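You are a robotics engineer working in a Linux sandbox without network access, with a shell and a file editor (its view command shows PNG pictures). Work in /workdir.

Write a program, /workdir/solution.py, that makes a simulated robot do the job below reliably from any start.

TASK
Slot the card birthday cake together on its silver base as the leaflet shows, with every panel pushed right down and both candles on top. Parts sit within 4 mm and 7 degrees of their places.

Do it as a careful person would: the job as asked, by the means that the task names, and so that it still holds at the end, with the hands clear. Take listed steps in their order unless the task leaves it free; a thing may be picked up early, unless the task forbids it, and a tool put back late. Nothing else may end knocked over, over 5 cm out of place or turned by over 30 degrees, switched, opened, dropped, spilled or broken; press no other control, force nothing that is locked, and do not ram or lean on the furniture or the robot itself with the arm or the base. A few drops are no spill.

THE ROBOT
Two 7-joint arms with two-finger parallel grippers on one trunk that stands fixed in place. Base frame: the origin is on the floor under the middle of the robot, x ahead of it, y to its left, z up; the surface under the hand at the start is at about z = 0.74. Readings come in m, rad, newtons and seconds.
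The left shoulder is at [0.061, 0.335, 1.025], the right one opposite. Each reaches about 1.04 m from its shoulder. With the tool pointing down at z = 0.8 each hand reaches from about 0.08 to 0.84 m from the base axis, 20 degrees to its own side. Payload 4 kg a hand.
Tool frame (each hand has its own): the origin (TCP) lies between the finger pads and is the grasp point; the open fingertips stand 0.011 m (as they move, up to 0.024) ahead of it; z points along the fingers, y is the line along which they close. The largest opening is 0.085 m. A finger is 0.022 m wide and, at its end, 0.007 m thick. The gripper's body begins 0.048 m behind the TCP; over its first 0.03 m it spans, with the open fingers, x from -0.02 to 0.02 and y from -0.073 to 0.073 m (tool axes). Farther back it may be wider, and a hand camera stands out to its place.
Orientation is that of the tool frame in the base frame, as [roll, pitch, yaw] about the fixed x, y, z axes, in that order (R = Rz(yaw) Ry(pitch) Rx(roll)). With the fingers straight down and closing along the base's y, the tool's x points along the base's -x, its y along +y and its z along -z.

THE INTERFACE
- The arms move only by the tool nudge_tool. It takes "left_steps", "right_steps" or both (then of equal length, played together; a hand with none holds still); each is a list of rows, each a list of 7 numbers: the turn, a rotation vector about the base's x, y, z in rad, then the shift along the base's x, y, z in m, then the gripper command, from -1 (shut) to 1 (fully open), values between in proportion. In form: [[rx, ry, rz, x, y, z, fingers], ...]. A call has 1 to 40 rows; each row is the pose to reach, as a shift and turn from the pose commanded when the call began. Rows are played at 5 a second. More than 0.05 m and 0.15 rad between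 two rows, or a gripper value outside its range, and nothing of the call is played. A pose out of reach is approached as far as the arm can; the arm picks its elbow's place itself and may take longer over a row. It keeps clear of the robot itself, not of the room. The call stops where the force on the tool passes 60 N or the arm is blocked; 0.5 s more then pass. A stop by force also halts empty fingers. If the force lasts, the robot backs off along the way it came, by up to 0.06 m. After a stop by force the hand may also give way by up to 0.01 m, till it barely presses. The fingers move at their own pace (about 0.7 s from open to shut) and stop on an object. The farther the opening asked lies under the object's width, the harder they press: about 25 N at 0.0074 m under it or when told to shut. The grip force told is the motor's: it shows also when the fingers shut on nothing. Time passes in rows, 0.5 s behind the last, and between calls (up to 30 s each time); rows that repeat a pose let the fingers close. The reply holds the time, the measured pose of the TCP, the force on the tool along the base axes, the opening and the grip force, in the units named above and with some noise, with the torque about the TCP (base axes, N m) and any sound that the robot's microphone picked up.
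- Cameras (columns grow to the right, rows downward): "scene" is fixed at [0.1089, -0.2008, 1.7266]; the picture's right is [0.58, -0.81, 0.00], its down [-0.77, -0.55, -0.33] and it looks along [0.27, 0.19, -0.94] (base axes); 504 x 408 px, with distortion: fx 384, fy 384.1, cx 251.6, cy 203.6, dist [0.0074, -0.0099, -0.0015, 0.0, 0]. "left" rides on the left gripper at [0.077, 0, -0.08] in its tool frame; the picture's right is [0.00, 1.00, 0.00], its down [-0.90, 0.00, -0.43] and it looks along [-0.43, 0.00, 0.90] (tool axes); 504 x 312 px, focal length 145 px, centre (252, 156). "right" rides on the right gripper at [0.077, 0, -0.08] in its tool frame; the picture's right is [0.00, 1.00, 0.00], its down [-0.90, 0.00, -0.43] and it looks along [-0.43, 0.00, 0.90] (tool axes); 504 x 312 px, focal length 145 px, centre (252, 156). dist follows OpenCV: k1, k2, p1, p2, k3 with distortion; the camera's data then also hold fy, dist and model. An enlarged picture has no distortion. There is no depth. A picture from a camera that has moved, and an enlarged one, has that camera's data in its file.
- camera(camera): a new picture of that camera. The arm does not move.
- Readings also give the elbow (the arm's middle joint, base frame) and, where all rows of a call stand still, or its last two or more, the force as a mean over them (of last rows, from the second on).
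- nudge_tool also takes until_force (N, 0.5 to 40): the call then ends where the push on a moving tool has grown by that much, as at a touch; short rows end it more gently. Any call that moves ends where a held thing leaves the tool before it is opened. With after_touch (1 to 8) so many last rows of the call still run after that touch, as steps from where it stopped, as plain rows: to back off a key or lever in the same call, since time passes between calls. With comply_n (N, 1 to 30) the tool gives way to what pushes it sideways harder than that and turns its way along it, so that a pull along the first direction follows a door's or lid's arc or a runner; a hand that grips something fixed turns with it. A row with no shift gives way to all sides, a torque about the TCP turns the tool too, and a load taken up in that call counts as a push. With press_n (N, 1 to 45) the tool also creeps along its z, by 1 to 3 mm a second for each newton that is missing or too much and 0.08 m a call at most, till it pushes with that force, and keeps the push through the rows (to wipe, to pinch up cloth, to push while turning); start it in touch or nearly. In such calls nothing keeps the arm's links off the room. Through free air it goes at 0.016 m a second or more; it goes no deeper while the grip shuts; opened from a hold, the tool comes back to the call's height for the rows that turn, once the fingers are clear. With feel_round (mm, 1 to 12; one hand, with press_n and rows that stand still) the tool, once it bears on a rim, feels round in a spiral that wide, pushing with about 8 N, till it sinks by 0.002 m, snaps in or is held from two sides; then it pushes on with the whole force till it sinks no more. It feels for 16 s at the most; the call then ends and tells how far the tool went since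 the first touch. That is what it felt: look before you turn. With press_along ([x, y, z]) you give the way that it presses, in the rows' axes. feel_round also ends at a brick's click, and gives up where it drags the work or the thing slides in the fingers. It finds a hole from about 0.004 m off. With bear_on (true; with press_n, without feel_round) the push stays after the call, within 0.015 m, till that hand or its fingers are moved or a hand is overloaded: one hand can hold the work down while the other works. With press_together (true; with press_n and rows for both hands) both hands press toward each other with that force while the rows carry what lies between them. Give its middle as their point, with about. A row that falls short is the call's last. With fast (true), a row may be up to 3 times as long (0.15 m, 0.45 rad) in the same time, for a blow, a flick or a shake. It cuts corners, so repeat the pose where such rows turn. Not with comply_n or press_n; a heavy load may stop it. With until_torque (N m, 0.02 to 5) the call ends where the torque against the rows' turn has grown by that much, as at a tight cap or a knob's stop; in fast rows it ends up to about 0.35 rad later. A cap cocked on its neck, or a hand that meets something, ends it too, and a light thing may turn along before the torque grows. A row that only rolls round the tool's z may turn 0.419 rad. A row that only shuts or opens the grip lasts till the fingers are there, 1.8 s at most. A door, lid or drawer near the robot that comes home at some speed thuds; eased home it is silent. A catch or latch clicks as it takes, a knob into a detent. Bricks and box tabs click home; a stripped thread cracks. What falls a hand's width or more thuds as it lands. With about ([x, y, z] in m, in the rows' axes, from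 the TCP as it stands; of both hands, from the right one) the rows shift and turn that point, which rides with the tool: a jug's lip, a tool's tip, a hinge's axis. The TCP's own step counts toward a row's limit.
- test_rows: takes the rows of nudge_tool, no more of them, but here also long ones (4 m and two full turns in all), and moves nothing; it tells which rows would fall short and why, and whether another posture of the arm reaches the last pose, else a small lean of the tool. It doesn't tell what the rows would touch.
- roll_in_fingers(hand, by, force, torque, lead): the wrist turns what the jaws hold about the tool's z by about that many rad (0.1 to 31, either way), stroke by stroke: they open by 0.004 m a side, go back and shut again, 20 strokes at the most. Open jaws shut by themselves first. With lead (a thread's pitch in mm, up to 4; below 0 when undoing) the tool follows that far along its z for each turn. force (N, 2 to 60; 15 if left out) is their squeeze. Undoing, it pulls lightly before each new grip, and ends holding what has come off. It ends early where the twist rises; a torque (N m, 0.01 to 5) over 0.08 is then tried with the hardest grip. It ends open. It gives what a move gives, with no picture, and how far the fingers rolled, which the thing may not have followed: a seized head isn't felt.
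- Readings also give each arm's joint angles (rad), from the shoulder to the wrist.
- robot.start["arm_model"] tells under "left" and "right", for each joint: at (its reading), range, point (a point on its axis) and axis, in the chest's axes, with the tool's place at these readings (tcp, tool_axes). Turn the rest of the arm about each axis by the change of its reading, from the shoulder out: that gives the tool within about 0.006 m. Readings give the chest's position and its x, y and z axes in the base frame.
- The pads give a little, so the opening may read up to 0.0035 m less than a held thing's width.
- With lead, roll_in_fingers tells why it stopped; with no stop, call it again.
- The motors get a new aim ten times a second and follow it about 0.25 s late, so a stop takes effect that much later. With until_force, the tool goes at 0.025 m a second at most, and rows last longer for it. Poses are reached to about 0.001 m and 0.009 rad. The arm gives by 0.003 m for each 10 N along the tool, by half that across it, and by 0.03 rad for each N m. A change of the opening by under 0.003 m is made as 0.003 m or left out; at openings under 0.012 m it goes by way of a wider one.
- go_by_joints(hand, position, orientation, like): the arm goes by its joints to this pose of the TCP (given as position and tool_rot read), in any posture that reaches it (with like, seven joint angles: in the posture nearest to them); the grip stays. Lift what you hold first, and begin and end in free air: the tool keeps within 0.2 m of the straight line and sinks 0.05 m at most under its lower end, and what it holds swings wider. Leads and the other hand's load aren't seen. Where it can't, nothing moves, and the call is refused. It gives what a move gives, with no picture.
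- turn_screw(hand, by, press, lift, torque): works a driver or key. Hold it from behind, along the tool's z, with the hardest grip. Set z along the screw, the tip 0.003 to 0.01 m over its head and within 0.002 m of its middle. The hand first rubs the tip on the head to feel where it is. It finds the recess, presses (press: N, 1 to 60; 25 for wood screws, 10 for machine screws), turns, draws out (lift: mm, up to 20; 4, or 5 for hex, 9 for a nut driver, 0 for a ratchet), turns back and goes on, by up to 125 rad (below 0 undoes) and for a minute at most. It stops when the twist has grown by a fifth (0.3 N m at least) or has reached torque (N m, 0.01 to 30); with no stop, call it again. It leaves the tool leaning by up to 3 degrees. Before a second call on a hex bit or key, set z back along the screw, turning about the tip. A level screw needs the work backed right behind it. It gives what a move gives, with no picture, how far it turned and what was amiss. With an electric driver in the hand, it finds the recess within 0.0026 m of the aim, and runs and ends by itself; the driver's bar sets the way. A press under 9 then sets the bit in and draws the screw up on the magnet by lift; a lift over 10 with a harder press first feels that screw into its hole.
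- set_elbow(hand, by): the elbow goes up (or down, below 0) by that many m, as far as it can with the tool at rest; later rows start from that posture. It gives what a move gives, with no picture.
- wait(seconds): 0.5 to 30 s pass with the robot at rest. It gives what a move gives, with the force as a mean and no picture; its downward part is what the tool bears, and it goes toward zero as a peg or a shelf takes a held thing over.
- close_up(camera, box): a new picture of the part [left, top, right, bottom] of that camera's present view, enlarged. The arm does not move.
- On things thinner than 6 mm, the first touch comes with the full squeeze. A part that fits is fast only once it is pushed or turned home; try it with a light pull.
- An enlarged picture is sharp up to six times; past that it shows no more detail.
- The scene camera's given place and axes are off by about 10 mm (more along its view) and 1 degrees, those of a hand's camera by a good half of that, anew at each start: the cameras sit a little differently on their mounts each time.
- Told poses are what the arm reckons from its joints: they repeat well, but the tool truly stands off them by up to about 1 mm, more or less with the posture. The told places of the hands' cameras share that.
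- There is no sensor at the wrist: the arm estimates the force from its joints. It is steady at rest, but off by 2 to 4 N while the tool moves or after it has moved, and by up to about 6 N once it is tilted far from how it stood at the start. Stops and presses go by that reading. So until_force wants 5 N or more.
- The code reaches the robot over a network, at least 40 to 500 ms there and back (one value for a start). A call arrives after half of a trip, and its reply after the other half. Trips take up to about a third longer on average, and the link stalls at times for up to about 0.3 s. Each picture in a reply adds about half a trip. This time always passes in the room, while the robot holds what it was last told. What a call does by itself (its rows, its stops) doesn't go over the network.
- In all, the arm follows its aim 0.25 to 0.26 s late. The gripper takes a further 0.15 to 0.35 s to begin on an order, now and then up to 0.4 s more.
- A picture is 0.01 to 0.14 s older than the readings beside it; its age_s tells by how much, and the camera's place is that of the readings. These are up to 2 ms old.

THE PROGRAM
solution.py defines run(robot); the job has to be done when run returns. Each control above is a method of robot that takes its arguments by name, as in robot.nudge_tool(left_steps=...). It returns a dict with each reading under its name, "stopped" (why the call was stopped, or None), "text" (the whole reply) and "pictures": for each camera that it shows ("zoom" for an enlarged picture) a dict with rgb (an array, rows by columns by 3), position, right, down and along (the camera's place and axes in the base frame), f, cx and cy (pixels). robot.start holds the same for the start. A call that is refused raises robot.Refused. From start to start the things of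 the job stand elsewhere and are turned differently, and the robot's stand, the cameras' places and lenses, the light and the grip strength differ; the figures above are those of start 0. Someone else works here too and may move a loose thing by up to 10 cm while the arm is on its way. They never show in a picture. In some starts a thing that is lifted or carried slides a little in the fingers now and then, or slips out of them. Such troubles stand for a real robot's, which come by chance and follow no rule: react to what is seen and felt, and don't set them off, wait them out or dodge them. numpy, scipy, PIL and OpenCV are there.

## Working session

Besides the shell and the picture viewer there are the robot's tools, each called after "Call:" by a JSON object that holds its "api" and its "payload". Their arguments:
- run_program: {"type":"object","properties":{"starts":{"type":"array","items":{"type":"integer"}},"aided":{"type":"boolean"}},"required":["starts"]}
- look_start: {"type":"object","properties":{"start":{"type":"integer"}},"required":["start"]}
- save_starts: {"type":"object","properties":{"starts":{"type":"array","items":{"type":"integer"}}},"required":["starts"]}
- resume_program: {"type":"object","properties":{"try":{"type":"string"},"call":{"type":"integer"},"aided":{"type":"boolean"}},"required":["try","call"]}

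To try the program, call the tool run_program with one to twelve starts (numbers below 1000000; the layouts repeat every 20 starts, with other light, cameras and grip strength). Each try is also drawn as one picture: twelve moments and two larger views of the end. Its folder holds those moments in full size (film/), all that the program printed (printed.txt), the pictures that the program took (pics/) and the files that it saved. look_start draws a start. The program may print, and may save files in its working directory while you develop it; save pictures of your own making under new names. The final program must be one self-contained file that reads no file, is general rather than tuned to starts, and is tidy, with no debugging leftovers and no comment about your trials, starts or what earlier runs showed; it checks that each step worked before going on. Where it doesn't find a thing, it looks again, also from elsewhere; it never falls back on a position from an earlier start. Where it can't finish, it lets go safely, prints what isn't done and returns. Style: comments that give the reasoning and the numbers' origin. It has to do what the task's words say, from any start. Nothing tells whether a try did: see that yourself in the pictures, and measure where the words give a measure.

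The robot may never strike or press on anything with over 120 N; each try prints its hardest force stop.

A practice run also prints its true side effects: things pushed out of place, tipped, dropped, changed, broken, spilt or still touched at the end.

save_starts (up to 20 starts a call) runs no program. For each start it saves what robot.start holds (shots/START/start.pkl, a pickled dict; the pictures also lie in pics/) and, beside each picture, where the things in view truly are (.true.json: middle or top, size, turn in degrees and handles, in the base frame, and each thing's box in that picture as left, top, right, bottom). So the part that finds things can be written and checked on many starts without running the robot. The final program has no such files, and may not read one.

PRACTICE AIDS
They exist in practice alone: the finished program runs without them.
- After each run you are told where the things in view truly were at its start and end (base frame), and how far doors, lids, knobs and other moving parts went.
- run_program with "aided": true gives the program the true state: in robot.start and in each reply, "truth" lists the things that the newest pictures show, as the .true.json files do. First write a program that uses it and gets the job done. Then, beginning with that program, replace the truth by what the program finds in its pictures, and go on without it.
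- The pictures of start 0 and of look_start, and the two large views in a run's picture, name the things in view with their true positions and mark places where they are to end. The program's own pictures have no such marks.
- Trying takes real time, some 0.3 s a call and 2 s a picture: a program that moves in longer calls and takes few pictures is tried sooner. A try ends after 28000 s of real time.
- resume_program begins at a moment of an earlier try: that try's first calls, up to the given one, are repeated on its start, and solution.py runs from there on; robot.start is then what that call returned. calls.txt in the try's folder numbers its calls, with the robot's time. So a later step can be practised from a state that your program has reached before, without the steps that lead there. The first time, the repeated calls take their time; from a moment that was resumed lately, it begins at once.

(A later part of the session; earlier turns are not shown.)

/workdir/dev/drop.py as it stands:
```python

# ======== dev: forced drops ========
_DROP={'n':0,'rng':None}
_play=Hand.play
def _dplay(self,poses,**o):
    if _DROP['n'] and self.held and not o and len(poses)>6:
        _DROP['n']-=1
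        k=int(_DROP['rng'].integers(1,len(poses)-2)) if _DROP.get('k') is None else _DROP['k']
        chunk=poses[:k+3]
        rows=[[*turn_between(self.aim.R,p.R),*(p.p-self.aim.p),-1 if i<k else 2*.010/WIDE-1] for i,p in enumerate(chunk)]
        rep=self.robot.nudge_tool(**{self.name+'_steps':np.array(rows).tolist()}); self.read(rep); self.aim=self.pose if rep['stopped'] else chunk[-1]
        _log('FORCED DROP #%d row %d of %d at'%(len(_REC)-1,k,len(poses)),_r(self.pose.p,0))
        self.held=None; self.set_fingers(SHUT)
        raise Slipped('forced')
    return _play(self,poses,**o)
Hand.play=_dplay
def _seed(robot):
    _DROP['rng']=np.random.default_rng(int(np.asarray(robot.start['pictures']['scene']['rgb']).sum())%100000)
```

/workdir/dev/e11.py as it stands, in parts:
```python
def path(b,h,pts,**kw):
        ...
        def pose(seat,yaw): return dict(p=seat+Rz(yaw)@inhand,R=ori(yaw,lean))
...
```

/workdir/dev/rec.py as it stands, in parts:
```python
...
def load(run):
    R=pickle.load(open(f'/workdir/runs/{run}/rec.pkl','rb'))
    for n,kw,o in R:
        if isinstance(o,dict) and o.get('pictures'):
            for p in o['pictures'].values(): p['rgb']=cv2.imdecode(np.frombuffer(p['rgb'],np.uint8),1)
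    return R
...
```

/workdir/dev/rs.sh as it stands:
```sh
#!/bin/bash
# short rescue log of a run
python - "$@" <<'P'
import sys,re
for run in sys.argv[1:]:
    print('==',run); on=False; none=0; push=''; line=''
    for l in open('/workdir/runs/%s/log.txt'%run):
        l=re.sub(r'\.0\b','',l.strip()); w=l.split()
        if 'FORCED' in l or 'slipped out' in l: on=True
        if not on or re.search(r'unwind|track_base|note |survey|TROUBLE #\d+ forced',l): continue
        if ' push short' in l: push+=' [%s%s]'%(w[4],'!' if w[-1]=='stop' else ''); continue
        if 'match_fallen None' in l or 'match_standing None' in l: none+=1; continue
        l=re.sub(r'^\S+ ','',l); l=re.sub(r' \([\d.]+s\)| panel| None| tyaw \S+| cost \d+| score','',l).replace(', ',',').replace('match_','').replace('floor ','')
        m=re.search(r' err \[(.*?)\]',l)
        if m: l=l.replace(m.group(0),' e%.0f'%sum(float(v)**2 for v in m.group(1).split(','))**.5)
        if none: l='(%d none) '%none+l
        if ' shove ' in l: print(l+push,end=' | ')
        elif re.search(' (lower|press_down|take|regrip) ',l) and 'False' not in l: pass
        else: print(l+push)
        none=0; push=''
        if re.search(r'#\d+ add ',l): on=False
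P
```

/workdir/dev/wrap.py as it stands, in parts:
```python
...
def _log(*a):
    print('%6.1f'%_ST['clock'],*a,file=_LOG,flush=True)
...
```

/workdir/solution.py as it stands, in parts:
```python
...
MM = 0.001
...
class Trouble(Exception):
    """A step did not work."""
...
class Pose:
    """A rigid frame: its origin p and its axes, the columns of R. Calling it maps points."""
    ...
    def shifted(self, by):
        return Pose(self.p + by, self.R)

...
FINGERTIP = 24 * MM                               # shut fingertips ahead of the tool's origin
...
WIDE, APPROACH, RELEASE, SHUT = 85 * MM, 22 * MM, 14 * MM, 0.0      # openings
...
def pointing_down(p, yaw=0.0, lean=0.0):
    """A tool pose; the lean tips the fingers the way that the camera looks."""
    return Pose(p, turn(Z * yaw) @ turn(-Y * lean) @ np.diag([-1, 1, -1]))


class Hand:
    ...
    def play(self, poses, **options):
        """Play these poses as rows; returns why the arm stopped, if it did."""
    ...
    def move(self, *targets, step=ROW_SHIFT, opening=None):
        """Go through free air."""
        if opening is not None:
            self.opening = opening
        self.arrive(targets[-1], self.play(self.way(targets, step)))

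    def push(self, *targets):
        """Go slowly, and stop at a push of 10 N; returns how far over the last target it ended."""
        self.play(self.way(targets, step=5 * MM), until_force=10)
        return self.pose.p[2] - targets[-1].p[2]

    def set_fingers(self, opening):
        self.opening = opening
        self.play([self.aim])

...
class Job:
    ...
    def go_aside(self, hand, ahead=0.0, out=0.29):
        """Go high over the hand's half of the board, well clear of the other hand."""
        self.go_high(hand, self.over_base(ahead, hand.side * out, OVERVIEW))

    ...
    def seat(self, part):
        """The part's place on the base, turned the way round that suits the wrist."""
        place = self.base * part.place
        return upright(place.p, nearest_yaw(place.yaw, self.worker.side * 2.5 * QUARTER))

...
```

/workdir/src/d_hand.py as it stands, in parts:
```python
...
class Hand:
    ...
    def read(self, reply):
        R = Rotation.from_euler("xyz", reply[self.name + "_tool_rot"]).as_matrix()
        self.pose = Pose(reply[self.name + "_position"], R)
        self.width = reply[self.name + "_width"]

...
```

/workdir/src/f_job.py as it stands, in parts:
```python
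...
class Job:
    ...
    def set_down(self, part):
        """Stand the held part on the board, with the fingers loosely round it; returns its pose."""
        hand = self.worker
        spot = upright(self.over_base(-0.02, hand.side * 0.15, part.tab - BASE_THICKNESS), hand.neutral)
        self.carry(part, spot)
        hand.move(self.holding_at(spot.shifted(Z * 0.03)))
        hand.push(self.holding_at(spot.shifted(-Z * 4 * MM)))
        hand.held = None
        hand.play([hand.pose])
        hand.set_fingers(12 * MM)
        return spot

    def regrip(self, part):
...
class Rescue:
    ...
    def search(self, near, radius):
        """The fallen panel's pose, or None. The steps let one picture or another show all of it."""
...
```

```bash
cd /workdir && for r in 13 12 18 11; do echo "== $r"; dev/rs.sh 046_start$r | grep -oE "FORCED|shove|scoop \w+|pinch \w+|TROUBLE.*|TEXT|REFUSED|[0-9]+ none|retrieve.*False" | tr '\n' ' ' | sed 's/shove /s/g; s/FORCED/\n  DROP/g'; echo; done; grep -E "FORCED|add |press_down|lower|note|retrieve" runs/046_start12/log.txt | cut -c1-120 | head -30; python - <<'P'
import pickle
R=pickle.load(open('/workdir/runs/046_start12/rec.pkl','rb')); last=None
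for i,(n,k,o) in enumerate(R):
    if isinstance(o,dict):
        for t in o.get('truth',[]):
            if t['name'].startswith('tall pink'):
                s=(t['centre'],t['tilt'])
                if s!=last: print(i,s); last=s
P
```

```text
== 13

  DROP pinch True 
  DROP sssssscoop True 
  DROP ssssssscoop True 
== 12

  DROP ssssscoop True 
  DROP 20 none retrieve medium pink False 
  DROP 19 none retrieve low pink False 
== 18

  DROP ssssscoop True 
  DROP sss2 none s2 none ssssscoop True 
  DROP sssscoop True 
== 11

  DROP s2 none s2 none ssssscoop True 
  DROP sssssscoop True 
  DROP ssssscoop True 
  85.1 FORCED DROP #42 row 6 of 12 at [540.0, 198.0, 980.0]
 245.6 #114 retrieve tall pink panel True (8.0s)
 250.8 #119 note [0.0, 0.0] True 
 251.7 #120 lower tall pink panel True 
 259.2 #126 press_down tall pink panel True 
 259.2 #126 add tall pink panel None (8.4s)
 280.8 FORCED DROP #137 row 2 of 12 at [546.0, 364.0, 953.0]
 338.3 #180 retrieve medium pink panel False 
 370.1 #196 note [0.0, 0.0] True 
 371.1 #197 lower medium pink panel True 
 378.6 #203 press_down medium pink panel True 
 378.6 #203 add medium pink panel None (1.2s)
 405.9 #218 note [0.0, 0.0] False 
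 407.7 #219 note [0.0, -0.7] False 
 409.5 #220 note [0.0, 0.7] True 
 411.2 #221 lower medium pink panel True 
 418.7 #227 press_down medium pink panel True 
 418.7 #227 add medium pink panel None 
 440.4 FORCED DROP #238 row 1 of 12 at [433.0, 405.0, 926.0]
 494.9 #279 retrieve low pink panel False (1.8s)
 526.9 #295 note [0.0, 0.7] False 
 528.5 #296 note [0.0, 0.1] True 
 529.5 #297 lower low pink panel True 
 536.9 #303 press_down low pink panel True 
 536.9 #303 add low pink panel None (2.4s)
0 ([0.603, 0.405, 0.798], 1)
41 ([0.602, 0.405, 0.798], 0)
42 ([0.528, 0.289, 0.751], 90)
52 ([0.512, 0.288, 0.751], 90)
53 ([0.493, 0.284, 0.751], 90)
54 ([0.471, 0.282, 0.751], 90)
55 ([0.449, 0.278, 0.751], 90)
56 ([0.429, 0.272, 0.751], 90)
57 ([0.41, 0.263, 0.751], 90)
66 ([0.403, 0.258, 0.751], 90)
67 ([0.394, 0.25, 0.751], 90)
68 ([0.385, 0.244, 0.751], 90)
69 ([0.379, 0.241, 0.751], 90)
78 ([0.382, 0.245, 0.751], 90)
79 ([0.389, 0.255, 0.751], 90)
80 ([0.394, 0.263, 0.751], 90)
89 ([0.381, 0.265, 0.751], 90)
90 ([0.362, 0.269, 0.751], 90)
91 ([0.343, 0.272, 0.751], 90)
92 ([0.344, 0.272, 0.751], 90)
99 ([0.345, 0.277, 0.751], 90)
100 ([0.346, 0.279, 0.753], 87)
101 ([0.345, 0.273, 0.829], 57)
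102 ([0.414, 0.287, 0.924], 1)
103 ([0.513, 0.115, 0.918], 1)
106 ([0.495, 0.265, 0.921], 0)
107 ([0.496, 0.265, 0.829], 0)
108 ([0.496, 0.265, 0.798], 0)
109 ([0.496, 0.265, 0.799], 0)
110 ([0.496, 0.262, 0.798], 3)
112 ([0.496, 0.265, 0.798], 0)
113 ([0.514, 0.117, 0.903], 0)
115 ([0.515, 0.116, 0.92], 0)
117 ([0.515, 0.117, 0.828], 0)
118 ([0.515, 0.117, 0.829], 0)
119 ([0.515, 0.116, 0.806], 0)
120 ([0.515, 0.116, 0.805], 0)
122 ([0.513, 0.117, 0.802], 3)
125 ([0.513, 0.117, 0.801], 2)
126 ([0.512, 0.117, 0.802], 3)
202 ([0.512, 0.117, 0.801], 3)
203 ([0.512, 0.117, 0.802], 3)
218 ([0.512, 0.117, 0.801], 3)
220 ([0.512, 0.117, 0.802], 3)
226 ([0.512, 0.117, 0.801], 3)
227 ([0.512, 0.117, 0.802], 3)
302 ([0.512, 0.117, 0.801], 3)
303 ([0.512, 0.117, 0.802], 3)
```

```bash
cd /workdir && cat > dev/t29.py <<'P'
import sys,glob,re,os,pickle,numpy as np
for d in sorted(glob.glob('/workdir/runs/0*_start*')):
    if not os.path.exists(d+'/log.txt') or not os.path.exists(d+'/rec.pkl'): continue
    L=open(d+'/log.txt').read().split('\n'); k=[i for i,l in enumerate(L) if 'lower tall cream' in l]
    R=pickle.load(open(d+'/rec.pkl','rb'))
    if not isinstance(R[0][2],dict) or not R[0][2].get('truth'): continue
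    if k:
        m=re.search(r'#(\d+)',L[k[0]]); a=max([i for i in range(k[0]) if ' take ' in L[i]] or [0]); n=sum(' note ' in l for l in L[a:k[0]]); i0=int(re.search(r'#(\d+)',L[a]).group(1))
    else: n=None; i0=len(R)-1
    T=B=None
    for nm,kw,o in R[:i0]:
        if isinstance(o,dict):
            for t in o.get('truth',[]):
                if t['name'].startswith('tall pink'): T=t
                if 'slotted' in t['name']: B=t
    if T and T['centre'][2]>.8 and T['tilt']<10: print(os.path.basename(d).replace('_start',':'),'t%d'%T['tilt'],'taps',n,end=' | ')
P
python dev/t29.py
```

```text
013:12 t0 taps None | 013:5 t0 taps None | 013:7 t0 taps None | 014:11 t0 taps None | 014:2 t0 taps None | 014:24 t1 taps None | 014:25 t0 taps None | 014:27 t0 taps None | 014:28 t0 taps None | 014:30 t0 taps None | 014:34 t1 taps None | 026:43 t0 taps None | 027:27 t0 taps None | 027:28 t0 taps None | 027:34 t0 taps None | 031:1 t9 taps None | 033:1 t3 taps None | 033:7 t0 taps None | 034:1 t0 taps None | 034:7 t0 taps None | 040:5 t0 taps None | 040:7 t0 taps None | 042:1 t0 taps None | 042:11 t3 taps None | 042:5 t0 taps 1 | 042:7 t0 taps None | 043:1 t0 taps None | 043:11 t0 taps None | 043:12 t0 taps None | 043:5 t0 taps None | 044:10 t0 taps None | 044:13 t0 taps None | 044:14 t0 taps None | 044:17 t0 taps None | 044:7 t0 taps None | 045:13 t0 taps None | 045:14 t0 taps None | 045:16 t0 taps None | 045:4 t0 taps None | 045:5 t0 taps None | 045:8 t0 taps None | 046:11 t0 taps None | 046:12 t3 taps None | 046:13 t0 taps None | 046:18 t0 taps None | 
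```

```bash
cd /workdir && cat > dev/x9.py <<'P'
# make the pink panels lean in their slots
_letgo=Job.let_go
def _dletgo(job):
    part=job.todo[0]; hand=job.worker
    if part.colour=='pink' and hand.held:
        hand.held=None; hand.play([hand.pose]); hand.set_fingers(RELEASE)
        a=hand.aim; s=_DROP['rng'].choice([-1,1])*(6*MM+0.045*(part.height-.010))
        hand.move(a*Pose(Y*s),a*Pose(Y*s),a,step=.003)
    _letgo(job)
Job.let_go=_dletgo
_add=Job.add
def _dadd(job,part):
    if part.colour=='teal': raise Trouble('panels done')
    if part.name=='tall cream panel':
        job.go_aside(job.worker); job.robot.camera(camera='scene')
        _log('LEANS',[(t['name'][:6],round(t['centre'][0]*1e3),t['tilt']) for t in _ST['truth'] if 'pink' in t['name'] or 'slotted' in t['name']])
    _add(job,part)
Job.add=_dadd
_run2=run
def run(robot):
    _seed(robot); _run2(robot)
P
cat src/*.py dev/wrap.py dev/drop.py dev/x9.py > solution.py; python -c "import ast;ast.parse(open('solution.py').read())"
```

```text
(no output)
```

Call:
{"api": "run_program", "payload": {"starts": [21,26,32,37], "aided": true}}

```text
start 21: the program ran to its end; ended at 448 s after 266 calls; force stops 0; side effects: none; picture: runs/047_start21/film.png
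truly, at the start (base frame, m): low pink card panel middle [0.328, 0.305, 0.771], turned -90.0 degrees; medium pink card panel middle [0.497, 0.305, 0.785], turned -90.0 degrees; tall pink card panel middle [0.553, 0.305, 0.798], turned -90.0 degrees; medium pink card panel middle [0.441, 0.305, 0.785], turned -90.0 degrees; low pink card panel middle [0.384, 0.305, 0.771], turned -90.0 degrees; low cream card panel middle [0.384, -0.275, 0.767], turned -90.0 degrees; medium cream card panel middle [0.44, -0.275, 0.781], turned -90.0 degrees; tall cream card panel middle [0.552, -0.275, 0.794], turned -90.0 degrees; medium cream card panel middle [0.496, -0.275, 0.781], turned -90.0 degrees; low cream card panel middle [0.328, -0.275, 0.767], turned -90.0 degrees; card candle middle [0.325, 0.055, 0.777], turned -90.0 degrees; card candle middle [0.325, -0.025, 0.777], turned -90.0 degrees; slotted silver base middle [0.465, 0.015, 0.756], turned -90.0 degrees; blue project board middle [0.44, 0.015, 0.751], turned -90.0 degrees; birthday cake leaflet middle [0.76, 0.061, 0.873], turned -88.0 degrees
truly, at the end (base frame, m): low pink card panel middle [0.405, 0.015, 0.774], turned -90.0 degrees; medium pink card panel middle [0.493, 0.015, 0.788], turned -91.0 degrees; tall pink card panel middle [0.463, 0.015, 0.801], turned -90.0 degrees; medium pink card panel middle [0.433, 0.015, 0.788], turned -91.0 degrees; low pink card panel middle [0.521, 0.015, 0.774], turned -90.0 degrees; low cream card panel middle [0.463, 0.073, 0.779], turned 0.0 degrees; medium cream card panel middle [0.463, -0.015, 0.793], turned 0.0 degrees; tall cream card panel middle [0.463, 0.015, 0.806], turned 0.0 degrees; medium cream card panel middle [0.463, 0.045, 0.793], turned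 0.0 degrees; low cream card panel middle [0.462, -0.043, 0.779], turned 0.0 degrees; card candle middle [0.325, 0.055, 0.777], turned -90.0 degrees; card candle middle [0.325, -0.025, 0.777], turned -90.0 degrees; slotted silver base middle [0.463, 0.015, 0.756], turned -90.0 degrees; blue project board middle [0.44, 0.015, 0.751], turned -90.0 degrees; birthday cake leaflet middle [0.76, 0.061, 0.873], turned -88.0 degrees
The cake is not finished: panels done.
Not put in: candle, candle

start 26: the program ran to its end; ended at 1065 s after 506 calls; force stops 0; side effects: none; picture: runs/047_start26/film.png
truly, at the start (base frame, m): low pink card panel middle [0.328, 0.255, 0.771], turned -90.0 degrees; medium pink card panel middle [0.497, 0.255, 0.785], turned -90.0 degrees; tall pink card panel middle [0.553, 0.255, 0.798], turned -90.0 degrees; medium pink card panel middle [0.441, 0.255, 0.785], turned -90.0 degrees; low pink card panel middle [0.384, 0.255, 0.771], turned -90.0 degrees; low cream card panel middle [0.384, -0.325, 0.767], turned -90.0 degrees; medium cream card panel middle [0.44, -0.325, 0.781], turned -90.0 degrees; tall cream card panel middle [0.552, -0.325, 0.794], turned -90.0 degrees; medium cream card panel middle [0.496, -0.325, 0.781], turned -90.0 degrees; low cream card panel middle [0.328, -0.325, 0.767], turned -90.0 degrees; card candle middle [0.325, 0.005, 0.777], turned -90.0 degrees; card candle middle [0.325, -0.075, 0.777], turned -90.0 degrees; slotted silver base middle [0.465, -0.035, 0.756], turned -90.0 degrees; birthday cake leaflet middle [0.732, -0.032, 0.873], turned -87.0 degrees; blue project board middle [0.44, -0.035, 0.751], turned -90.0 degrees
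truly, at the end (base frame, m): low pink card panel middle [0.41, -0.035, 0.774], turned -90.0 degrees; medium pink card panel middle [0.498, -0.034, 0.788], turned -90.0 degrees; tall pink card panel middle [0.468, -0.034, 0.801], turned -90.0 degrees; medium pink card panel middle [0.438, -0.034, 0.788], turned -90.0 degrees; low pink card panel middle [0.526, -0.035, 0.774], turned -90.0 degrees; low cream card panel middle [0.468, 0.024, 0.779], turned 0.0 degrees; medium cream card panel middle [0.468, -0.065, 0.793], turned 0.0 degrees; tall cream card panel middle [0.468, -0.035, 0.806], turned 0.0 degrees; medium cream card panel middle [0.468, -0.005, 0.793], turned 0.0 degrees; low cream card panel middle [0.468, -0.092, 0.779], turned 0.0 degrees; card candle middle [0.325, 0.005, 0.777], turned -90.0 degrees; card candle middle [0.325, -0.075, 0.777], turned -90.0 degrees; slotted silver base middle [0.468, -0.035, 0.756], turned -90.0 degrees; blue project board middle [0.44, -0.035, 0.751], turned -90.0 degrees
The cake is not finished: panels done.
Not put in: candle, candle

start 32: the program ran to its end; ended at 435 s after 264 calls; force stops 0; side effects: none; picture: runs/047_start32/film.png
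truly, at the start (base frame, m): low pink card panel middle [0.378, 0.405, 0.771], turned -90.0 degrees; medium pink card panel middle [0.547, 0.405, 0.785], turned -90.0 degrees; tall pink card panel middle [0.603, 0.405, 0.798], turned -90.0 degrees; medium pink card panel middle [0.491, 0.405, 0.785], turned -90.0 degrees; low pink card panel middle [0.434, 0.405, 0.771], turned -90.0 degrees; low cream card panel middle [0.434, -0.175, 0.767], turned -90.0 degrees; medium cream card panel middle [0.49, -0.175, 0.781], turned -90.0 degrees; tall cream card panel middle [0.602, -0.175, 0.794], turned -90.0 degrees; medium cream card panel middle [0.546, -0.175, 0.781], turned -90.0 degrees; low cream card panel middle [0.378, -0.175, 0.767], turned -90.0 degrees; card candle middle [0.375, 0.155, 0.777], turned -90.0 degrees; card candle middle [0.375, 0.075, 0.777], turned -90.0 degrees; slotted silver base middle [0.515, 0.115, 0.756], turned -90.0 degrees; blue project board middle [0.49, 0.115, 0.751], turned -90.0 degrees; birthday cake leaflet middle [0.806, 0.152, 0.873], turned -85.0 degrees
truly, at the end (base frame, m): low pink card panel middle [0.455, 0.115, 0.774], turned -90.0 degrees; medium pink card panel middle [0.543, 0.116, 0.788], turned -90.0 degrees; tall pink card panel middle [0.513, 0.115, 0.801], turned -90.0 degrees; medium pink card panel middle [0.483, 0.115, 0.788], turned -90.0 degrees; low pink card panel middle [0.571, 0.115, 0.774], turned -90.0 degrees; low cream card panel middle [0.513, 0.173, 0.779], turned 0.0 degrees; medium cream card panel middle [0.513, 0.085, 0.793], turned 0.0 degrees; tall cream card panel middle [0.513, 0.115, 0.806], turned 0.0 degrees; medium cream card panel middle [0.513, 0.145, 0.793], turned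 0.0 degrees; low cream card panel middle [0.514, 0.057, 0.779], turned 0.0 degrees; card candle middle [0.375, 0.155, 0.777], turned -90.0 degrees; card candle middle [0.375, 0.075, 0.777], turned -90.0 degrees; slotted silver base middle [0.513, 0.115, 0.756], turned -90.0 degrees; blue project board middle [0.49, 0.115, 0.751], turned -90.0 degrees
The cake is not finished: panels done.
Not put in: candle, candle

start 37: the program ran to its end; ended at 542 s after 264 calls; force stops 0; side effects: none; picture: runs/047_start37/film.png
truly, at the start (base frame, m): low pink card panel middle [0.428, 0.355, 0.771], turned -90.0 degrees; medium pink card panel middle [0.597, 0.355, 0.785], turned -90.0 degrees; tall pink card panel middle [0.653, 0.355, 0.798], turned -90.0 degrees; medium pink card panel middle [0.541, 0.355, 0.785], turned -90.0 degrees; low pink card panel middle [0.484, 0.355, 0.771], turned -90.0 degrees; low cream card panel middle [0.484, -0.225, 0.767], turned -90.0 degrees; medium cream card panel middle [0.54, -0.225, 0.781], turned -90.0 degrees; tall cream card panel middle [0.652, -0.225, 0.794], turned -90.0 degrees; medium cream card panel middle [0.596, -0.225, 0.781], turned -90.0 degrees; low cream card panel middle [0.428, -0.225, 0.767], turned -90.0 degrees; card candle middle [0.425, 0.105, 0.777], turned -90.0 degrees; slotted silver base middle [0.565, 0.065, 0.756], turned -90.0 degrees; blue project board middle [0.54, 0.065, 0.751], turned -90.0 degrees
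truly, at the end (base frame, m): low pink card panel middle [0.508, 0.066, 0.774], turned -89.0 degrees; medium pink card panel middle [0.596, 0.067, 0.788], turned -89.0 degrees; tall pink card panel middle [0.566, 0.067, 0.801], turned -89.0 degrees; medium pink card panel middle [0.536, 0.067, 0.788], turned -89.0 degrees; low pink card panel middle [0.624, 0.067, 0.774], turned -89.0 degrees; low cream card panel middle [0.565, 0.125, 0.779], turned 0.0 degrees; medium cream card panel middle [0.567, 0.037, 0.793], turned 0.0 degrees; tall cream card panel middle [0.566, 0.067, 0.806], turned 0.0 degrees; medium cream card panel middle [0.566, 0.097, 0.793], turned 0.0 degrees; low cream card panel middle [0.566, 0.009, 0.779], turned 0.0 degrees; card candle middle [0.425, 0.105, 0.777], turned -90.0 degrees; card candle middle [0.425, 0.025, 0.777], turned -90.0 degrees; slotted silver base middle [0.566, 0.067, 0.756], turned -90.0 degrees; birthday cake leaflet middle [0.859, -0.023, 0.873], turned -95.0 degrees; blue project board middle [0.54, 0.065, 0.751], turned -90.0 degrees
The cake is not finished: panels done.
Not put in: candle, candle
```

```bash
cd /workdir && grep -h LEANS runs/047*/log.txt | cut -c8-200; python dev/summ.py 047 | cut -c1-200 | head -40; dev/rs.sh 047_start26 | grep -oE "FORCED|shove|scoop \w+|pinch \w+|TROUBLE.*|TEXT|REFUSED|[0-9]+ none|retrieve.*False|add .*" | tr '\n' ' '
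```

```text
LEANS [('low pi', 406, 0), ('medium', 494, 0), ('tall p', 464, 0), ('medium', 434, 0), ('low pi', 522, 0), ('slotte', 464, 0)]
LEANS [('low pi', 407, 0), ('medium', 495, 0), ('tall p', 465, 0), ('medium', 435, 0), ('low pi', 523, 0), ('slotte', 465, 0)]
LEANS [('low pi', 455, 0), ('medium', 543, 0), ('tall p', 513, 0), ('medium', 483, 0), ('low pi', 571, 0), ('slotte', 513, 0)]
LEANS [('low pi', 507, 0), ('medium', 595, 0), ('tall p', 565, 0), ('medium', 535, 0), ('low pi', 623, 0), ('slotte', 565, 0)]
== 047_start21 t=447 The cake is not finished: panels done. | Not put in: candle, candle
   taps 2 2 1 1 1 1 1 1 1 1 | press -0.5 -1.0 -0.6 -0.7 -0.7 -0.5 -0.7 -1.0 -0.7 -0.6 | lean  | held 7.4
    440.5 TROUBLE #263 panels done
== 047_start26 t=1065 The cake is not finished: panels done. | Not put in: candle, candle
   taps 2 1 1 1 1 1 1 1 1 1 | press -1.0 -0.9 -0.7 -1.0 -0.7 -0.7 -0.8 -0.8 -0.9 -0.9 | lean  | held 65.9
    135.3 STOP #68 stopped in row 9 (left hand): the held thing left the tool; the commanded pose is now the measured one
    135.3 TEXT #68 heard: thud
    135.3 TROUBLE #68 it slipped out of the fingers
    307.8 #139 match_held from guess [1.3, -0.2, -1.6] tilt -2.6 err [0.7, -0.5, 0.9] tyaw 0.0 ttilt 3 
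    322.4 TROUBLE #148 the fingers missed it
    553.7 #242 match_held from guess [0.5, -2.9, -1.7] tilt -3.8 err [1.4, -0.5, 0.8] tyaw -2.0 ttilt 8 
    567.3 STOP #250 stopped in row 4 (left hand): the held thing left the tool; the commanded pose is now the measured one
    567.3 TROUBLE #250 it slipped out of the fingers
    696.0 #299 match_held from guess [2.5, 0.1, -1.8] tilt -0.5 err [0.7, 0.1, 0.3] tyaw 180.0 ttilt 1 
   1057.5 TROUBLE #503 panels done
== 047_start32 t=435 The cake is not finished: panels done. | Not put in: candle, candle
   taps 1 1 1 1 1 1 1 1 1 1 | press 0.0 0.2 0.2 0.1 0.2 -0.9 -0.9 -1.0 -1.4 -0.9 | lean  | held 6.9
    427.8 TROUBLE #261 panels done
== 047_start37 t=541 The cake is not finished: panels done. | Not put in: candle, candle
   taps 1 1 1 1 1 1 1 1 1 1 | press 0.0 -0.3 -0.3 -0.2 -0.3 -0.8 -1.1 -0.9 -1.0 -1.1 | lean  | held 9.0
    533.3 TROUBLE #261 panels done
TROUBLE #68 it slipped out of the fingers shove shove shove shove shove scoop True TROUBLE #148 the fingers missed it [5.5!] [13.3!] shove shove shove shove shove shove shove scoop True TROUBLE #250 it slipped out of the fingers shove shove shove scoop True add medium pink 
```

```bash
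cd /workdir && cat > dev/t30.py <<'P'
# call-by-call truth of one part
import sys,pickle,numpy as np
run,name,a,b=sys.argv[1],sys.argv[2],int(sys.argv[3]),int(sys.argv[4]); h=sys.argv[5] if len(sys.argv)>5 else 'left'
R=pickle.load(open(f'/workdir/runs/{run}/rec.pkl','rb'))
for i in range(a,b+1):
    n,k,o=R[i]
    if not isinstance(o,dict): continue
    p=np.array(o.get(h+'_position',[0,0,0])); T=[t for t in o.get('truth',[]) if t['name'].startswith(name)]
    t=min(T,key=lambda t:np.linalg.norm(t['centre']-p)) if T else None
    print(i,n[:6],[x[0] for x in k if x.endswith('steps')],(p*1e3).round().astype(int).tolist(),np.degrees(o.get(h+'_tool_rot',[0])).round().astype(int).tolist(),'w%.1f'%(o.get(h+'_width',0)*1e3),o.get(h+'_ft_force'),t and (t['centre'],t['yaw'],t['tilt']),(o.get('stopped') or '')[:30])
P
python dev/t30.py 047_start26 "medium pink" 136 149; echo; python dev/t30.py 047_start26 "medium pink" 238 250; echo; python dev/t30.py 045_start14 "medium pink" 209 219; echo; python dev/t30.py 047_start21 "tall pink" 42 50
```

```text
136 nudge_ ['l'] [366, 116, 992] [-180, 0, -90] w2.4 [1.7, 0.3, 2.5] ([0.366, 0.138, 0.937], -90.0, 4) 
137 nudge_ ['l'] [496, -35, 959] [180, 8, 0] w2.4 [0.3, 1.5, 1.6] ([0.467, -0.036, 0.905], 0.0, 3) 
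138 nudge_ ['r'] [496, -35, 959] [180, 8, 0] w2.4 [1.1, 2.0, 3.3] ([0.467, -0.035, 0.905], 0.0, 3) 
139 close_ [] [0, 0, 0] [0] w0.0 None ([0.44, 0.255, 0.785], -90.0, 0) 
140 nudge_ ['l'] [472, 116, 962] [180, 5, 0] w2.4 [-0.1, 0.4, 0.0] ([0.447, 0.116, 0.905], 0.0, 4) 
141 nudge_ ['l'] [472, 115, 870] [180, 5, 0] w2.4 [0.6, 2.6, 2.5] ([0.447, 0.115, 0.813], 0.0, 4) 
142 nudge_ ['l'] [475, 115, 842] [180, 5, 0] w2.4 [0.7, -0.2, 3.3] ([0.449, 0.115, 0.786], 0.0, 1) stopped in row 8 (left hand): 
143 nudge_ ['l'] [476, 115, 842] [180, 5, 0] w2.4 [0.9, -0.2, 3.1] ([0.449, 0.115, 0.786], 0.0, 1) 
144 nudge_ ['l'] [476, 115, 842] [180, 5, 0] w12.0 [0.9, -0.5, 4.1] ([0.45, 0.112, 0.785], 0.0, 4) 
145 nudge_ ['l'] [467, 114, 844] [180, 2, 0] w12.0 [-0.9, -0.9, 3.2] ([0.449, 0.117, 0.785], -1.0, 3) stopped in row 5 (left hand): 
146 nudge_ ['l'] [468, 114, 844] [180, 2, 0] w12.0 [-0.9, -0.9, 3.2] ([0.449, 0.117, 0.785], -1.0, 3) 
147 nudge_ ['l'] [468, 114, 844] [180, 2, 0] w14.8 [-0.8, -0.9, 2.8] ([0.449, 0.118, 0.785], -1.0, 5) 
148 nudge_ ['l'] [468, 114, 878] [180, 2, 0] w14.8 [1.4, 1.2, 3.5] ([0.45, 0.153, 0.751], 0.0, 90) 
149 go_by_ [] [468, 115, 878] [180, 2, 0] w14.8 [1.1, 1.3, 2.7] ([0.45, 0.153, 0.751], 0.0, 90) 

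238 nudge_ ['l'] [264, 94, 866] [125, 0, 167] w2.4 [-1.5, 1.7, -0.3] ([0.319, 0.122, 0.843], 153.0, 65) 
239 nudge_ ['l'] [367, 115, 993] [-180, 0, -90] w2.4 [1.5, 0.5, 0.9] ([0.363, 0.162, 0.947], -92.0, 18) 
240 nudge_ ['l'] [503, -35, 959] [-180, -12, 0] w2.4 [1.9, 0.6, 1.9] ([0.466, -0.038, 0.905], -2.0, 8) 
241 nudge_ ['r'] [502, -35, 959] [-180, -12, 0] w2.4 [2.9, 1.7, 2.1] ([0.466, -0.037, 0.905], -2.0, 8) 
242 close_ [] [0, 0, 0] [0] w0.0 None ([0.44, 0.257, 0.785], -90.0, 0) 
243 nudge_ ['l'] [478, 115, 964] [180, -16, 0] w2.4 [0.8, 0.2, 2.4] ([0.445, 0.112, 0.907], -1.0, 7) 
244 nudge_ ['l'] [478, 116, 871] [180, -16, 0] w2.4 [0.4, 1.1, 1.8] ([0.445, 0.113, 0.815], -1.0, 7) 
245 nudge_ ['l'] [479, 115, 842] [180, -16, 0] w2.4 [2.0, 0.3, 11.2] ([0.446, 0.112, 0.785], -1.0, 6) 
246 nudge_ ['l'] [479, 115, 842] [180, -16, 0] w2.4 [1.4, -0.3, 5.0] ([0.446, 0.112, 0.786], -1.0, 6) 
247 nudge_ ['l'] [479, 115, 842] [180, -16, 0] w12.0 [1.3, -0.1, 4.1] ([0.446, 0.114, 0.785], -2.0, 10) 
248 nudge_ ['l'] [447, 115, 831] [180, 0, 0] w12.0 [1.9, 0.4, 0.7] ([0.446, 0.114, 0.785], -1.0, 10) 
249 nudge_ ['l'] [447, 115, 831] [180, 0, 0] w2.4 [1.6, 0.9, 2.4] ([0.446, 0.115, 0.785], 0.0, 0) 
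250 nudge_ ['l'] [447, 112, 961] [-180, 0, 2] w0.0 [1.2, 1.7, 1.8] ([0.444, 0.081, 0.757], 0.0, 79) stopped in row 4 (left hand): 

209 nudge_ ['l'] [417, 38, 956] [-180, 0, 0] w2.3 [-0.7, 0.4, -0.4] ([0.416, 0.038, 0.899], 0.0, 1) 
210 nudge_ ['r'] [417, 38, 955] [-180, 0, 0] w2.3 [-0.2, 0.1, -0.3] ([0.416, 0.038, 0.898], 0.0, 1) 
211 close_ [] [0, 0, 0] [0] w0.0 None ([0.39, 0.305, 0.785], -90.0, 0) 
212 nudge_ ['l'] [397, 188, 965] [-180, -1, 0] w2.3 [-0.4, 1.3, -1.9] ([0.397, 0.188, 0.908], 0.0, 1) 
213 nudge_ ['l'] [397, 188, 872] [-180, -1, 0] w2.3 [0.3, 0.7, -1.1] ([0.397, 0.189, 0.816], 0.0, 1) 
214 nudge_ ['l'] [397, 188, 842] [-180, -1, 0] w2.3 [-1.0, 0.2, 0.8] ([0.397, 0.188, 0.786], 0.0, 1) stopped in row 8 (left hand): 
215 nudge_ ['l'] [397, 188, 842] [-180, -1, 0] w2.3 [-0.9, 0.1, 0.5] ([0.397, 0.188, 0.786], 0.0, 1) 
216 nudge_ ['l'] [397, 188, 842] [-180, -1, 0] w12.0 [-0.8, 0.0, 0.2] ([0.397, 0.191, 0.785], 0.0, 3) 
217 nudge_ ['l'] [397, 188, 830] [180, 0, 0] w12.0 [-1.4, 1.0, -0.2] ([0.397, 0.191, 0.785], 0.0, 3) 
218 nudge_ ['l'] [397, 188, 830] [180, 0, 0] w2.3 [-1.4, 1.1, -0.2] ([0.397, 0.188, 0.785], 0.0, 0) 
219 nudge_ ['l'] [399, 178, 962] [180, 0, 6] w0.0 [-1.2, 1.7, -0.8] ([0.398, 0.155, 0.757], 1.0, 80) stopped in row 4 (left hand): 

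42 nudge_ ['l'] [465, 15, 978] [180, 0, 90] w2.5 [-1.1, -1.5, -0.5] ([0.465, 0.016, 0.92], -90.0, 0) 
43 close_ [] [0, 0, 0] [0] w0.0 None ([0.465, 0.016, 0.92], -90.0, 0) 
44 nudge_ ['l'] [464, 15, 887] [180, 0, 90] w2.5 [-0.9, -0.7, -0.5] ([0.465, 0.016, 0.829], -90.0, 0) 
45 close_ [] [0, 0, 0] [0] w0.0 None ([0.465, 0.016, 0.829], -90.0, 0) 
46 nudge_ ['l'] [466, 15, 869] [180, 0, 90] w2.5 [-0.8, 1.0, 7.3] ([0.466, 0.015, 0.81], -90.0, 0) 
47 nudge_ ['l'] [464, 15, 865] [180, 0, 90] w2.5 [1.0, -1.4, 0.0] ([0.465, 0.016, 0.807], -90.0, 0) 
48 nudge_ ['l'] [464, 15, 864] [180, 0, 90] w2.5 [0.7, -1.0, 0.2] ([0.465, 0.016, 0.806], -90.0, 0) 
49 nudge_ ['l'] [464, 15, 864] [180, 0, 90] w2.5 [0.6, -0.9, 0.0] ([0.465, 0.016, 0.806], -90.0, 0) 
50 nudge_ ['l'] [464, 15, 864] [180, 0, 90] w14.0 [0.5, -0.7, 0.3] ([0.465, 0.015, 0.801], -90.0, 0) 
```

```bash
cd /workdir && python - <<'P'
def sub(path, old, new):
    s=open(path).read(); assert s.count(old)==1,(path,old,s.count(old)); open(path,'w').write(s.replace(old,new))
f='src/f_job.py'
sub(f,'''        hand.held = None
        hand.play([hand.pose])
        hand.set_fingers(12 * MM)
        return spot
''','''        hand.held = None
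        # Bearing down with 10 N as they open, the fingers get 3 mm farther over a shallow hold.
        hand.move(hand.pose.shifted(-Z * 3 * MM), opening=12 * MM)
        return spot
''')
sub('dev/x9.py','0.045*','0.085*')
P
cat src/*.py dev/wrap.py dev/drop.py dev/x9.py > solution.py; python -c "import ast;ast.parse(open('solution.py').read())"
```

```text
(no output)
```

Call:
{"api": "run_program", "payload": {"starts": [21,32,37], "aided": true}}

```text
start 21: the program ran to its end; ended at 518 s after 313 calls; force stops 0; side effects: none; picture: runs/048_start21/film.png
truly, at the start (base frame, m): low pink card panel middle [0.328, 0.305, 0.771], turned -90.0 degrees; medium pink card panel middle [0.497, 0.305, 0.785], turned -90.0 degrees; tall pink card panel middle [0.553, 0.305, 0.798], turned -90.0 degrees; medium pink card panel middle [0.441, 0.305, 0.785], turned -90.0 degrees; low pink card panel middle [0.384, 0.305, 0.771], turned -90.0 degrees; low cream card panel middle [0.384, -0.275, 0.767], turned -90.0 degrees; medium cream card panel middle [0.44, -0.275, 0.781], turned -90.0 degrees; tall cream card panel middle [0.552, -0.275, 0.794], turned -90.0 degrees; medium cream card panel middle [0.496, -0.275, 0.781], turned -90.0 degrees; low cream card panel middle [0.328, -0.275, 0.767], turned -90.0 degrees; card candle middle [0.325, 0.055, 0.777], turned -90.0 degrees; card candle middle [0.325, -0.025, 0.777], turned -90.0 degrees; slotted silver base middle [0.465, 0.015, 0.756], turned -90.0 degrees; blue project board middle [0.44, 0.015, 0.751], turned -90.0 degrees; birthday cake leaflet middle [0.76, 0.061, 0.873], turned -88.0 degrees
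truly, at the end (base frame, m): low pink card panel middle [0.404, 0.015, 0.774], turned -90.0 degrees; medium pink card panel middle [0.492, 0.015, 0.788], turned -90.0 degrees; tall pink card panel middle [0.462, 0.015, 0.801], turned -90.0 degrees; medium pink card panel middle [0.432, 0.016, 0.788], turned -90.0 degrees; low pink card panel middle [0.52, 0.015, 0.774], turned -90.0 degrees; low cream card panel middle [0.463, 0.073, 0.779], turned 0.0 degrees; medium cream card panel middle [0.462, -0.015, 0.793], turned 0.0 degrees; tall cream card panel middle [0.462, 0.015, 0.806], turned 0.0 degrees; medium cream card panel middle [0.462, 0.045, 0.793], turned 0.0 degrees; low cream card panel middle [0.462, -0.043, 0.779], turned 0.0 degrees; card candle middle [0.325, 0.055, 0.777], turned -90.0 degrees; card candle middle [0.325, -0.025, 0.777], turned -90.0 degrees; slotted silver base middle [0.462, 0.015, 0.756], turned -90.0 degrees; blue project board middle [0.44, 0.015, 0.751], turned -90.0 degrees; birthday cake leaflet middle [0.76, 0.061, 0.873], turned -88.0 degrees
The cake is not finished: panels done.
Not put in: candle, candle

start 32: the program ran to its end; ended at 439 s after 264 calls; force stops 0; side effects: none; picture: runs/048_start32/film.png
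truly, at the start (base frame, m): low pink card panel middle [0.378, 0.405, 0.771], turned -90.0 degrees; medium pink card panel middle [0.547, 0.405, 0.785], turned -90.0 degrees; tall pink card panel middle [0.603, 0.405, 0.798], turned -90.0 degrees; medium pink card panel middle [0.491, 0.405, 0.785], turned -90.0 degrees; low pink card panel middle [0.434, 0.405, 0.771], turned -90.0 degrees; low cream card panel middle [0.434, -0.175, 0.767], turned -90.0 degrees; medium cream card panel middle [0.49, -0.175, 0.781], turned -90.0 degrees; tall cream card panel middle [0.602, -0.175, 0.794], turned -90.0 degrees; medium cream card panel middle [0.546, -0.175, 0.781], turned -90.0 degrees; low cream card panel middle [0.378, -0.175, 0.767], turned -90.0 degrees; card candle middle [0.375, 0.155, 0.777], turned -90.0 degrees; card candle middle [0.375, 0.075, 0.777], turned -90.0 degrees; slotted silver base middle [0.515, 0.115, 0.756], turned -90.0 degrees; blue project board middle [0.49, 0.115, 0.751], turned -90.0 degrees; birthday cake leaflet middle [0.806, 0.152, 0.873], turned -85.0 degrees
truly, at the end (base frame, m): low pink card panel middle [0.456, 0.115, 0.774], turned -90.0 degrees; medium pink card panel middle [0.544, 0.116, 0.788], turned -90.0 degrees; tall pink card panel middle [0.514, 0.115, 0.801], turned -90.0 degrees; medium pink card panel middle [0.484, 0.115, 0.788], turned -90.0 degrees; low pink card panel middle [0.572, 0.115, 0.774], turned -90.0 degrees; low cream card panel middle [0.513, 0.173, 0.779], turned 0.0 degrees; medium cream card panel middle [0.514, 0.085, 0.793], turned 0.0 degrees; tall cream card panel middle [0.514, 0.115, 0.806], turned 0.0 degrees; medium cream card panel middle [0.514, 0.145, 0.793], turned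 0.0 degrees; low cream card panel middle [0.514, 0.057, 0.779], turned 0.0 degrees; card candle middle [0.375, 0.155, 0.777], turned -90.0 degrees; card candle middle [0.375, 0.075, 0.777], turned -90.0 degrees; slotted silver base middle [0.514, 0.115, 0.756], turned -90.0 degrees; blue project board middle [0.49, 0.115, 0.751], turned -90.0 degrees
The cake is not finished: panels done.
Not put in: candle, candle

start 37: the program ran to its end; ended at 545 s after 264 calls; force stops 0; side effects: none; picture: runs/048_start37/film.png
truly, at the start (base frame, m): low pink card panel middle [0.428, 0.355, 0.771], turned -90.0 degrees; medium pink card panel middle [0.597, 0.355, 0.785], turned -90.0 degrees; tall pink card panel middle [0.653, 0.355, 0.798], turned -90.0 degrees; medium pink card panel middle [0.541, 0.355, 0.785], turned -90.0 degrees; low pink card panel middle [0.484, 0.355, 0.771], turned -90.0 degrees; low cream card panel middle [0.484, -0.225, 0.767], turned -90.0 degrees; medium cream card panel middle [0.54, -0.225, 0.781], turned -90.0 degrees; tall cream card panel middle [0.652, -0.225, 0.794], turned -90.0 degrees; medium cream card panel middle [0.596, -0.225, 0.781], turned -90.0 degrees; low cream card panel middle [0.428, -0.225, 0.767], turned -90.0 degrees; card candle middle [0.425, 0.105, 0.777], turned -90.0 degrees; slotted silver base middle [0.565, 0.065, 0.756], turned -90.0 degrees; blue project board middle [0.54, 0.065, 0.751], turned -90.0 degrees
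truly, at the end (base frame, m): low pink card panel middle [0.507, 0.066, 0.774], turned -89.0 degrees; medium pink card panel middle [0.595, 0.066, 0.788], turned -89.0 degrees; tall pink card panel middle [0.565, 0.066, 0.801], turned -89.0 degrees; medium pink card panel middle [0.535, 0.066, 0.788], turned -89.0 degrees; low pink card panel middle [0.623, 0.066, 0.774], turned -89.0 degrees; low cream card panel middle [0.565, 0.124, 0.779], turned 0.0 degrees; medium cream card panel middle [0.566, 0.036, 0.793], turned 0.0 degrees; tall cream card panel middle [0.565, 0.066, 0.806], turned 0.0 degrees; medium cream card panel middle [0.565, 0.096, 0.793], turned 0.0 degrees; low cream card panel middle [0.565, 0.009, 0.779], turned 0.0 degrees; card candle middle [0.425, 0.105, 0.777], turned -90.0 degrees; card candle middle [0.425, 0.025, 0.777], turned -90.0 degrees; slotted silver base middle [0.565, 0.066, 0.756], turned -90.0 degrees; birthday cake leaflet middle [0.859, -0.023, 0.873], turned -95.0 degrees; blue project board middle [0.54, 0.065, 0.751], turned -90.0 degrees
The cake is not finished: panels done.
Not put in: candle, candle
```

```bash
cd /workdir && grep -h LEANS runs/048*/log.txt | cut -c8-200; python dev/summ.py 048 | cut -c1-200 | head -30; python dev/t30.py 048_start32 "tall pink" 49 57
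```

```text
LEANS [('low pi', 406, 0), ('medium', 494, 0), ('tall p', 464, 0), ('medium', 434, 0), ('low pi', 522, 0), ('slotte', 464, 0)]
LEANS [('low pi', 456, 0), ('medium', 544, 0), ('tall p', 514, 0), ('medium', 484, 0), ('low pi', 572, 0), ('slotte', 514, 0)]
LEANS [('low pi', 507, 0), ('medium', 594, 0), ('tall p', 564, 0), ('medium', 535, 0), ('low pi', 622, 0), ('slotte', 564, 0)]
== 048_start21 t=517 The cake is not finished: panels done. | Not put in: candle, candle
   taps 1 1 1 1 1 1 1 1 1 1 | press -1.0 -1.0 -1.2 -1.0 -1.0 -1.0 -0.9 -0.7 -0.6 -0.8 | lean  | held 7.0
    354.5 STOP #210 stopped in row 5 (right hand): the held thing left the tool; the commanded pose is now the measured one
    354.5 TROUBLE #210 it slipped out of the fingers
    364.7 #214 match_fallen None 
    366.0 #216 match_fallen None 
    367.9 #218 match_fallen None 
    370.2 #220 match_fallen None 
    374.2 #222 match_fallen None 
    378.5 #224 match_fallen None 
    380.1 #226 match_fallen None 
    383.8 #228 match_fallen None 
    385.4 #230 match_fallen None 
    388.4 #232 match_fallen None 
    390.9 #234 match_fallen None 
    393.9 #236 match_fallen None 
    396.5 #238 match_fallen None 
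    399.2 #240 match_fallen None 
    402.0 #242 match_fallen None 
    403.7 #244 match_fallen None 
    406.4 #246 match_fallen None 
    408.1 #248 match_fallen None 
    410.1 #250 match_fallen None 
    510.2 TROUBLE #310 panels done
== 048_start32 t=439 The cake is not finished: panels done. | Not put in: candle, candle
   taps 1 1 1 1 1 1 1 1 1 1 | press 0.3 0.5 0.1 0.6 0.2 -0.6 -0.6 -0.3 -0.8 -0.7 | lean  | held 6.9
    431.6 TROUBLE #261 panels done
== 048_start37 t=544 The cake is not finished: panels done. | Not put in: candle, candle
   taps 1 1 1 1 1 1 1 1 1 1 | press -0.5 -0.6 -0.6 -0.7 -0.6 -1.0 -1.2 -1.3 -1.3 -1.4 | lean  | held 9.2
    536.2 TROUBLE #261 panels done
49 nudge_ ['l'] [516, 115, 863] [180, 0, 90] w13.9 [-1.6, -0.6, 0.9] ([0.515, 0.115, 0.801], -90.0, 0) 
50 nudge_ ['l'] [516, 115, 863] [180, 0, 90] w13.9 [-3.4, -0.4, 0.6] ([0.513, 0.115, 0.802], -90.0, 3) 
51 nudge_ ['l'] [516, 115, 863] [180, 0, 90] w13.9 [-3.3, -0.4, 0.6] ([0.513, 0.115, 0.802], -90.0, 3) 
52 nudge_ ['l'] [516, 115, 863] [180, 0, 90] w13.9 [-3.3, -0.4, 0.7] ([0.513, 0.115, 0.802], -90.0, 3) 
53 nudge_ ['l'] [516, 116, 897] [180, 0, 90] w13.9 [-1.9, -1.6, -0.8] ([0.513, 0.115, 0.802], -90.0, 3) 
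54 nudge_ ['l'] [515, 115, 899] [180, 0, 90] w0.0 [-1.9, -0.7, -1.4] ([0.513, 0.115, 0.802], -90.0, 3) 
55 nudge_ ['l'] [517, 115, 875] [180, 0, 90] w0.0 [-2.4, -1.2, 1.7] ([0.514, 0.115, 0.802], -90.0, 2) stopped in row 8 (left hand): 
56 nudge_ ['l'] [515, 114, 899] [180, 0, 90] w0.0 [-1.6, -1.1, -1.2] ([0.513, 0.115, 0.802], -90.0, 3) 
57 nudge_ ['l'] [515, 114, 962] [180, 0, 90] w0.0 [-2.5, -0.8, -0.8] ([0.513, 0.115, 0.802], -90.0, 3) 
```

```bash
cd /workdir && cat > dev/x9.py <<'P'
# make the pink panels lean in their slots
def _tip(job,part,s):
    hand=job.worker; seat=job.seat(part)
    def T(y,z): return seat*pointing_down([15*MM,y,z])*Pose(-Z*FINGERTIP)
    h=part.height-6*MM; y0=-s*14*MM; y1=-s*(8*MM-0.062*h)
    hand.move(T(y0,.16),opening=SHUT); hand.move(T(y0,h+.01)); hand.push(T(y0,h)); hand.push(T(y1,h),T(y1,h)); hand.push(T(y0,h)); hand.move(T(y0,.16))
_add=Job.add
def _dadd(job,part):
    if part is job.parts[7]: raise Trouble('panels done')
    if part.name=='tall cream panel':
        for k in (1,2,0): _tip(job,job.parts[k],_DROP['rng'].choice([-1,1]))
        job.go_aside(job.worker); job.robot.camera(camera='scene')
    _log('LEANS',[(t['name'][:6],round(t['centre'][0]*1e3),t['tilt']) for t in _ST['truth'] if 'pink' in t['name'] or 'slotted' in t['name']]) if part.colour=='cream' else 0
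    _add(job,part)
Job.add=_dadd
_lower=Job.lower
def _dlower(job,part):
    if part.colour=='cream': _log('LEANS',[(t['name'][:6],round(t['centre'][0]*1e3),t['tilt']) for t in _ST['truth'] if 'pink' in t['name'] or 'slotted' in t['name']])
    return _lower(job,part)
Job.lower=_dlower
_run2=run
def run(robot):
    _seed(robot); _run2(robot)
P
cat src/*.py dev/wrap.py dev/drop.py dev/x9.py > solution.py; python -c "import ast;ast.parse(open('solution.py').read())"
```

```text
(no output)
```

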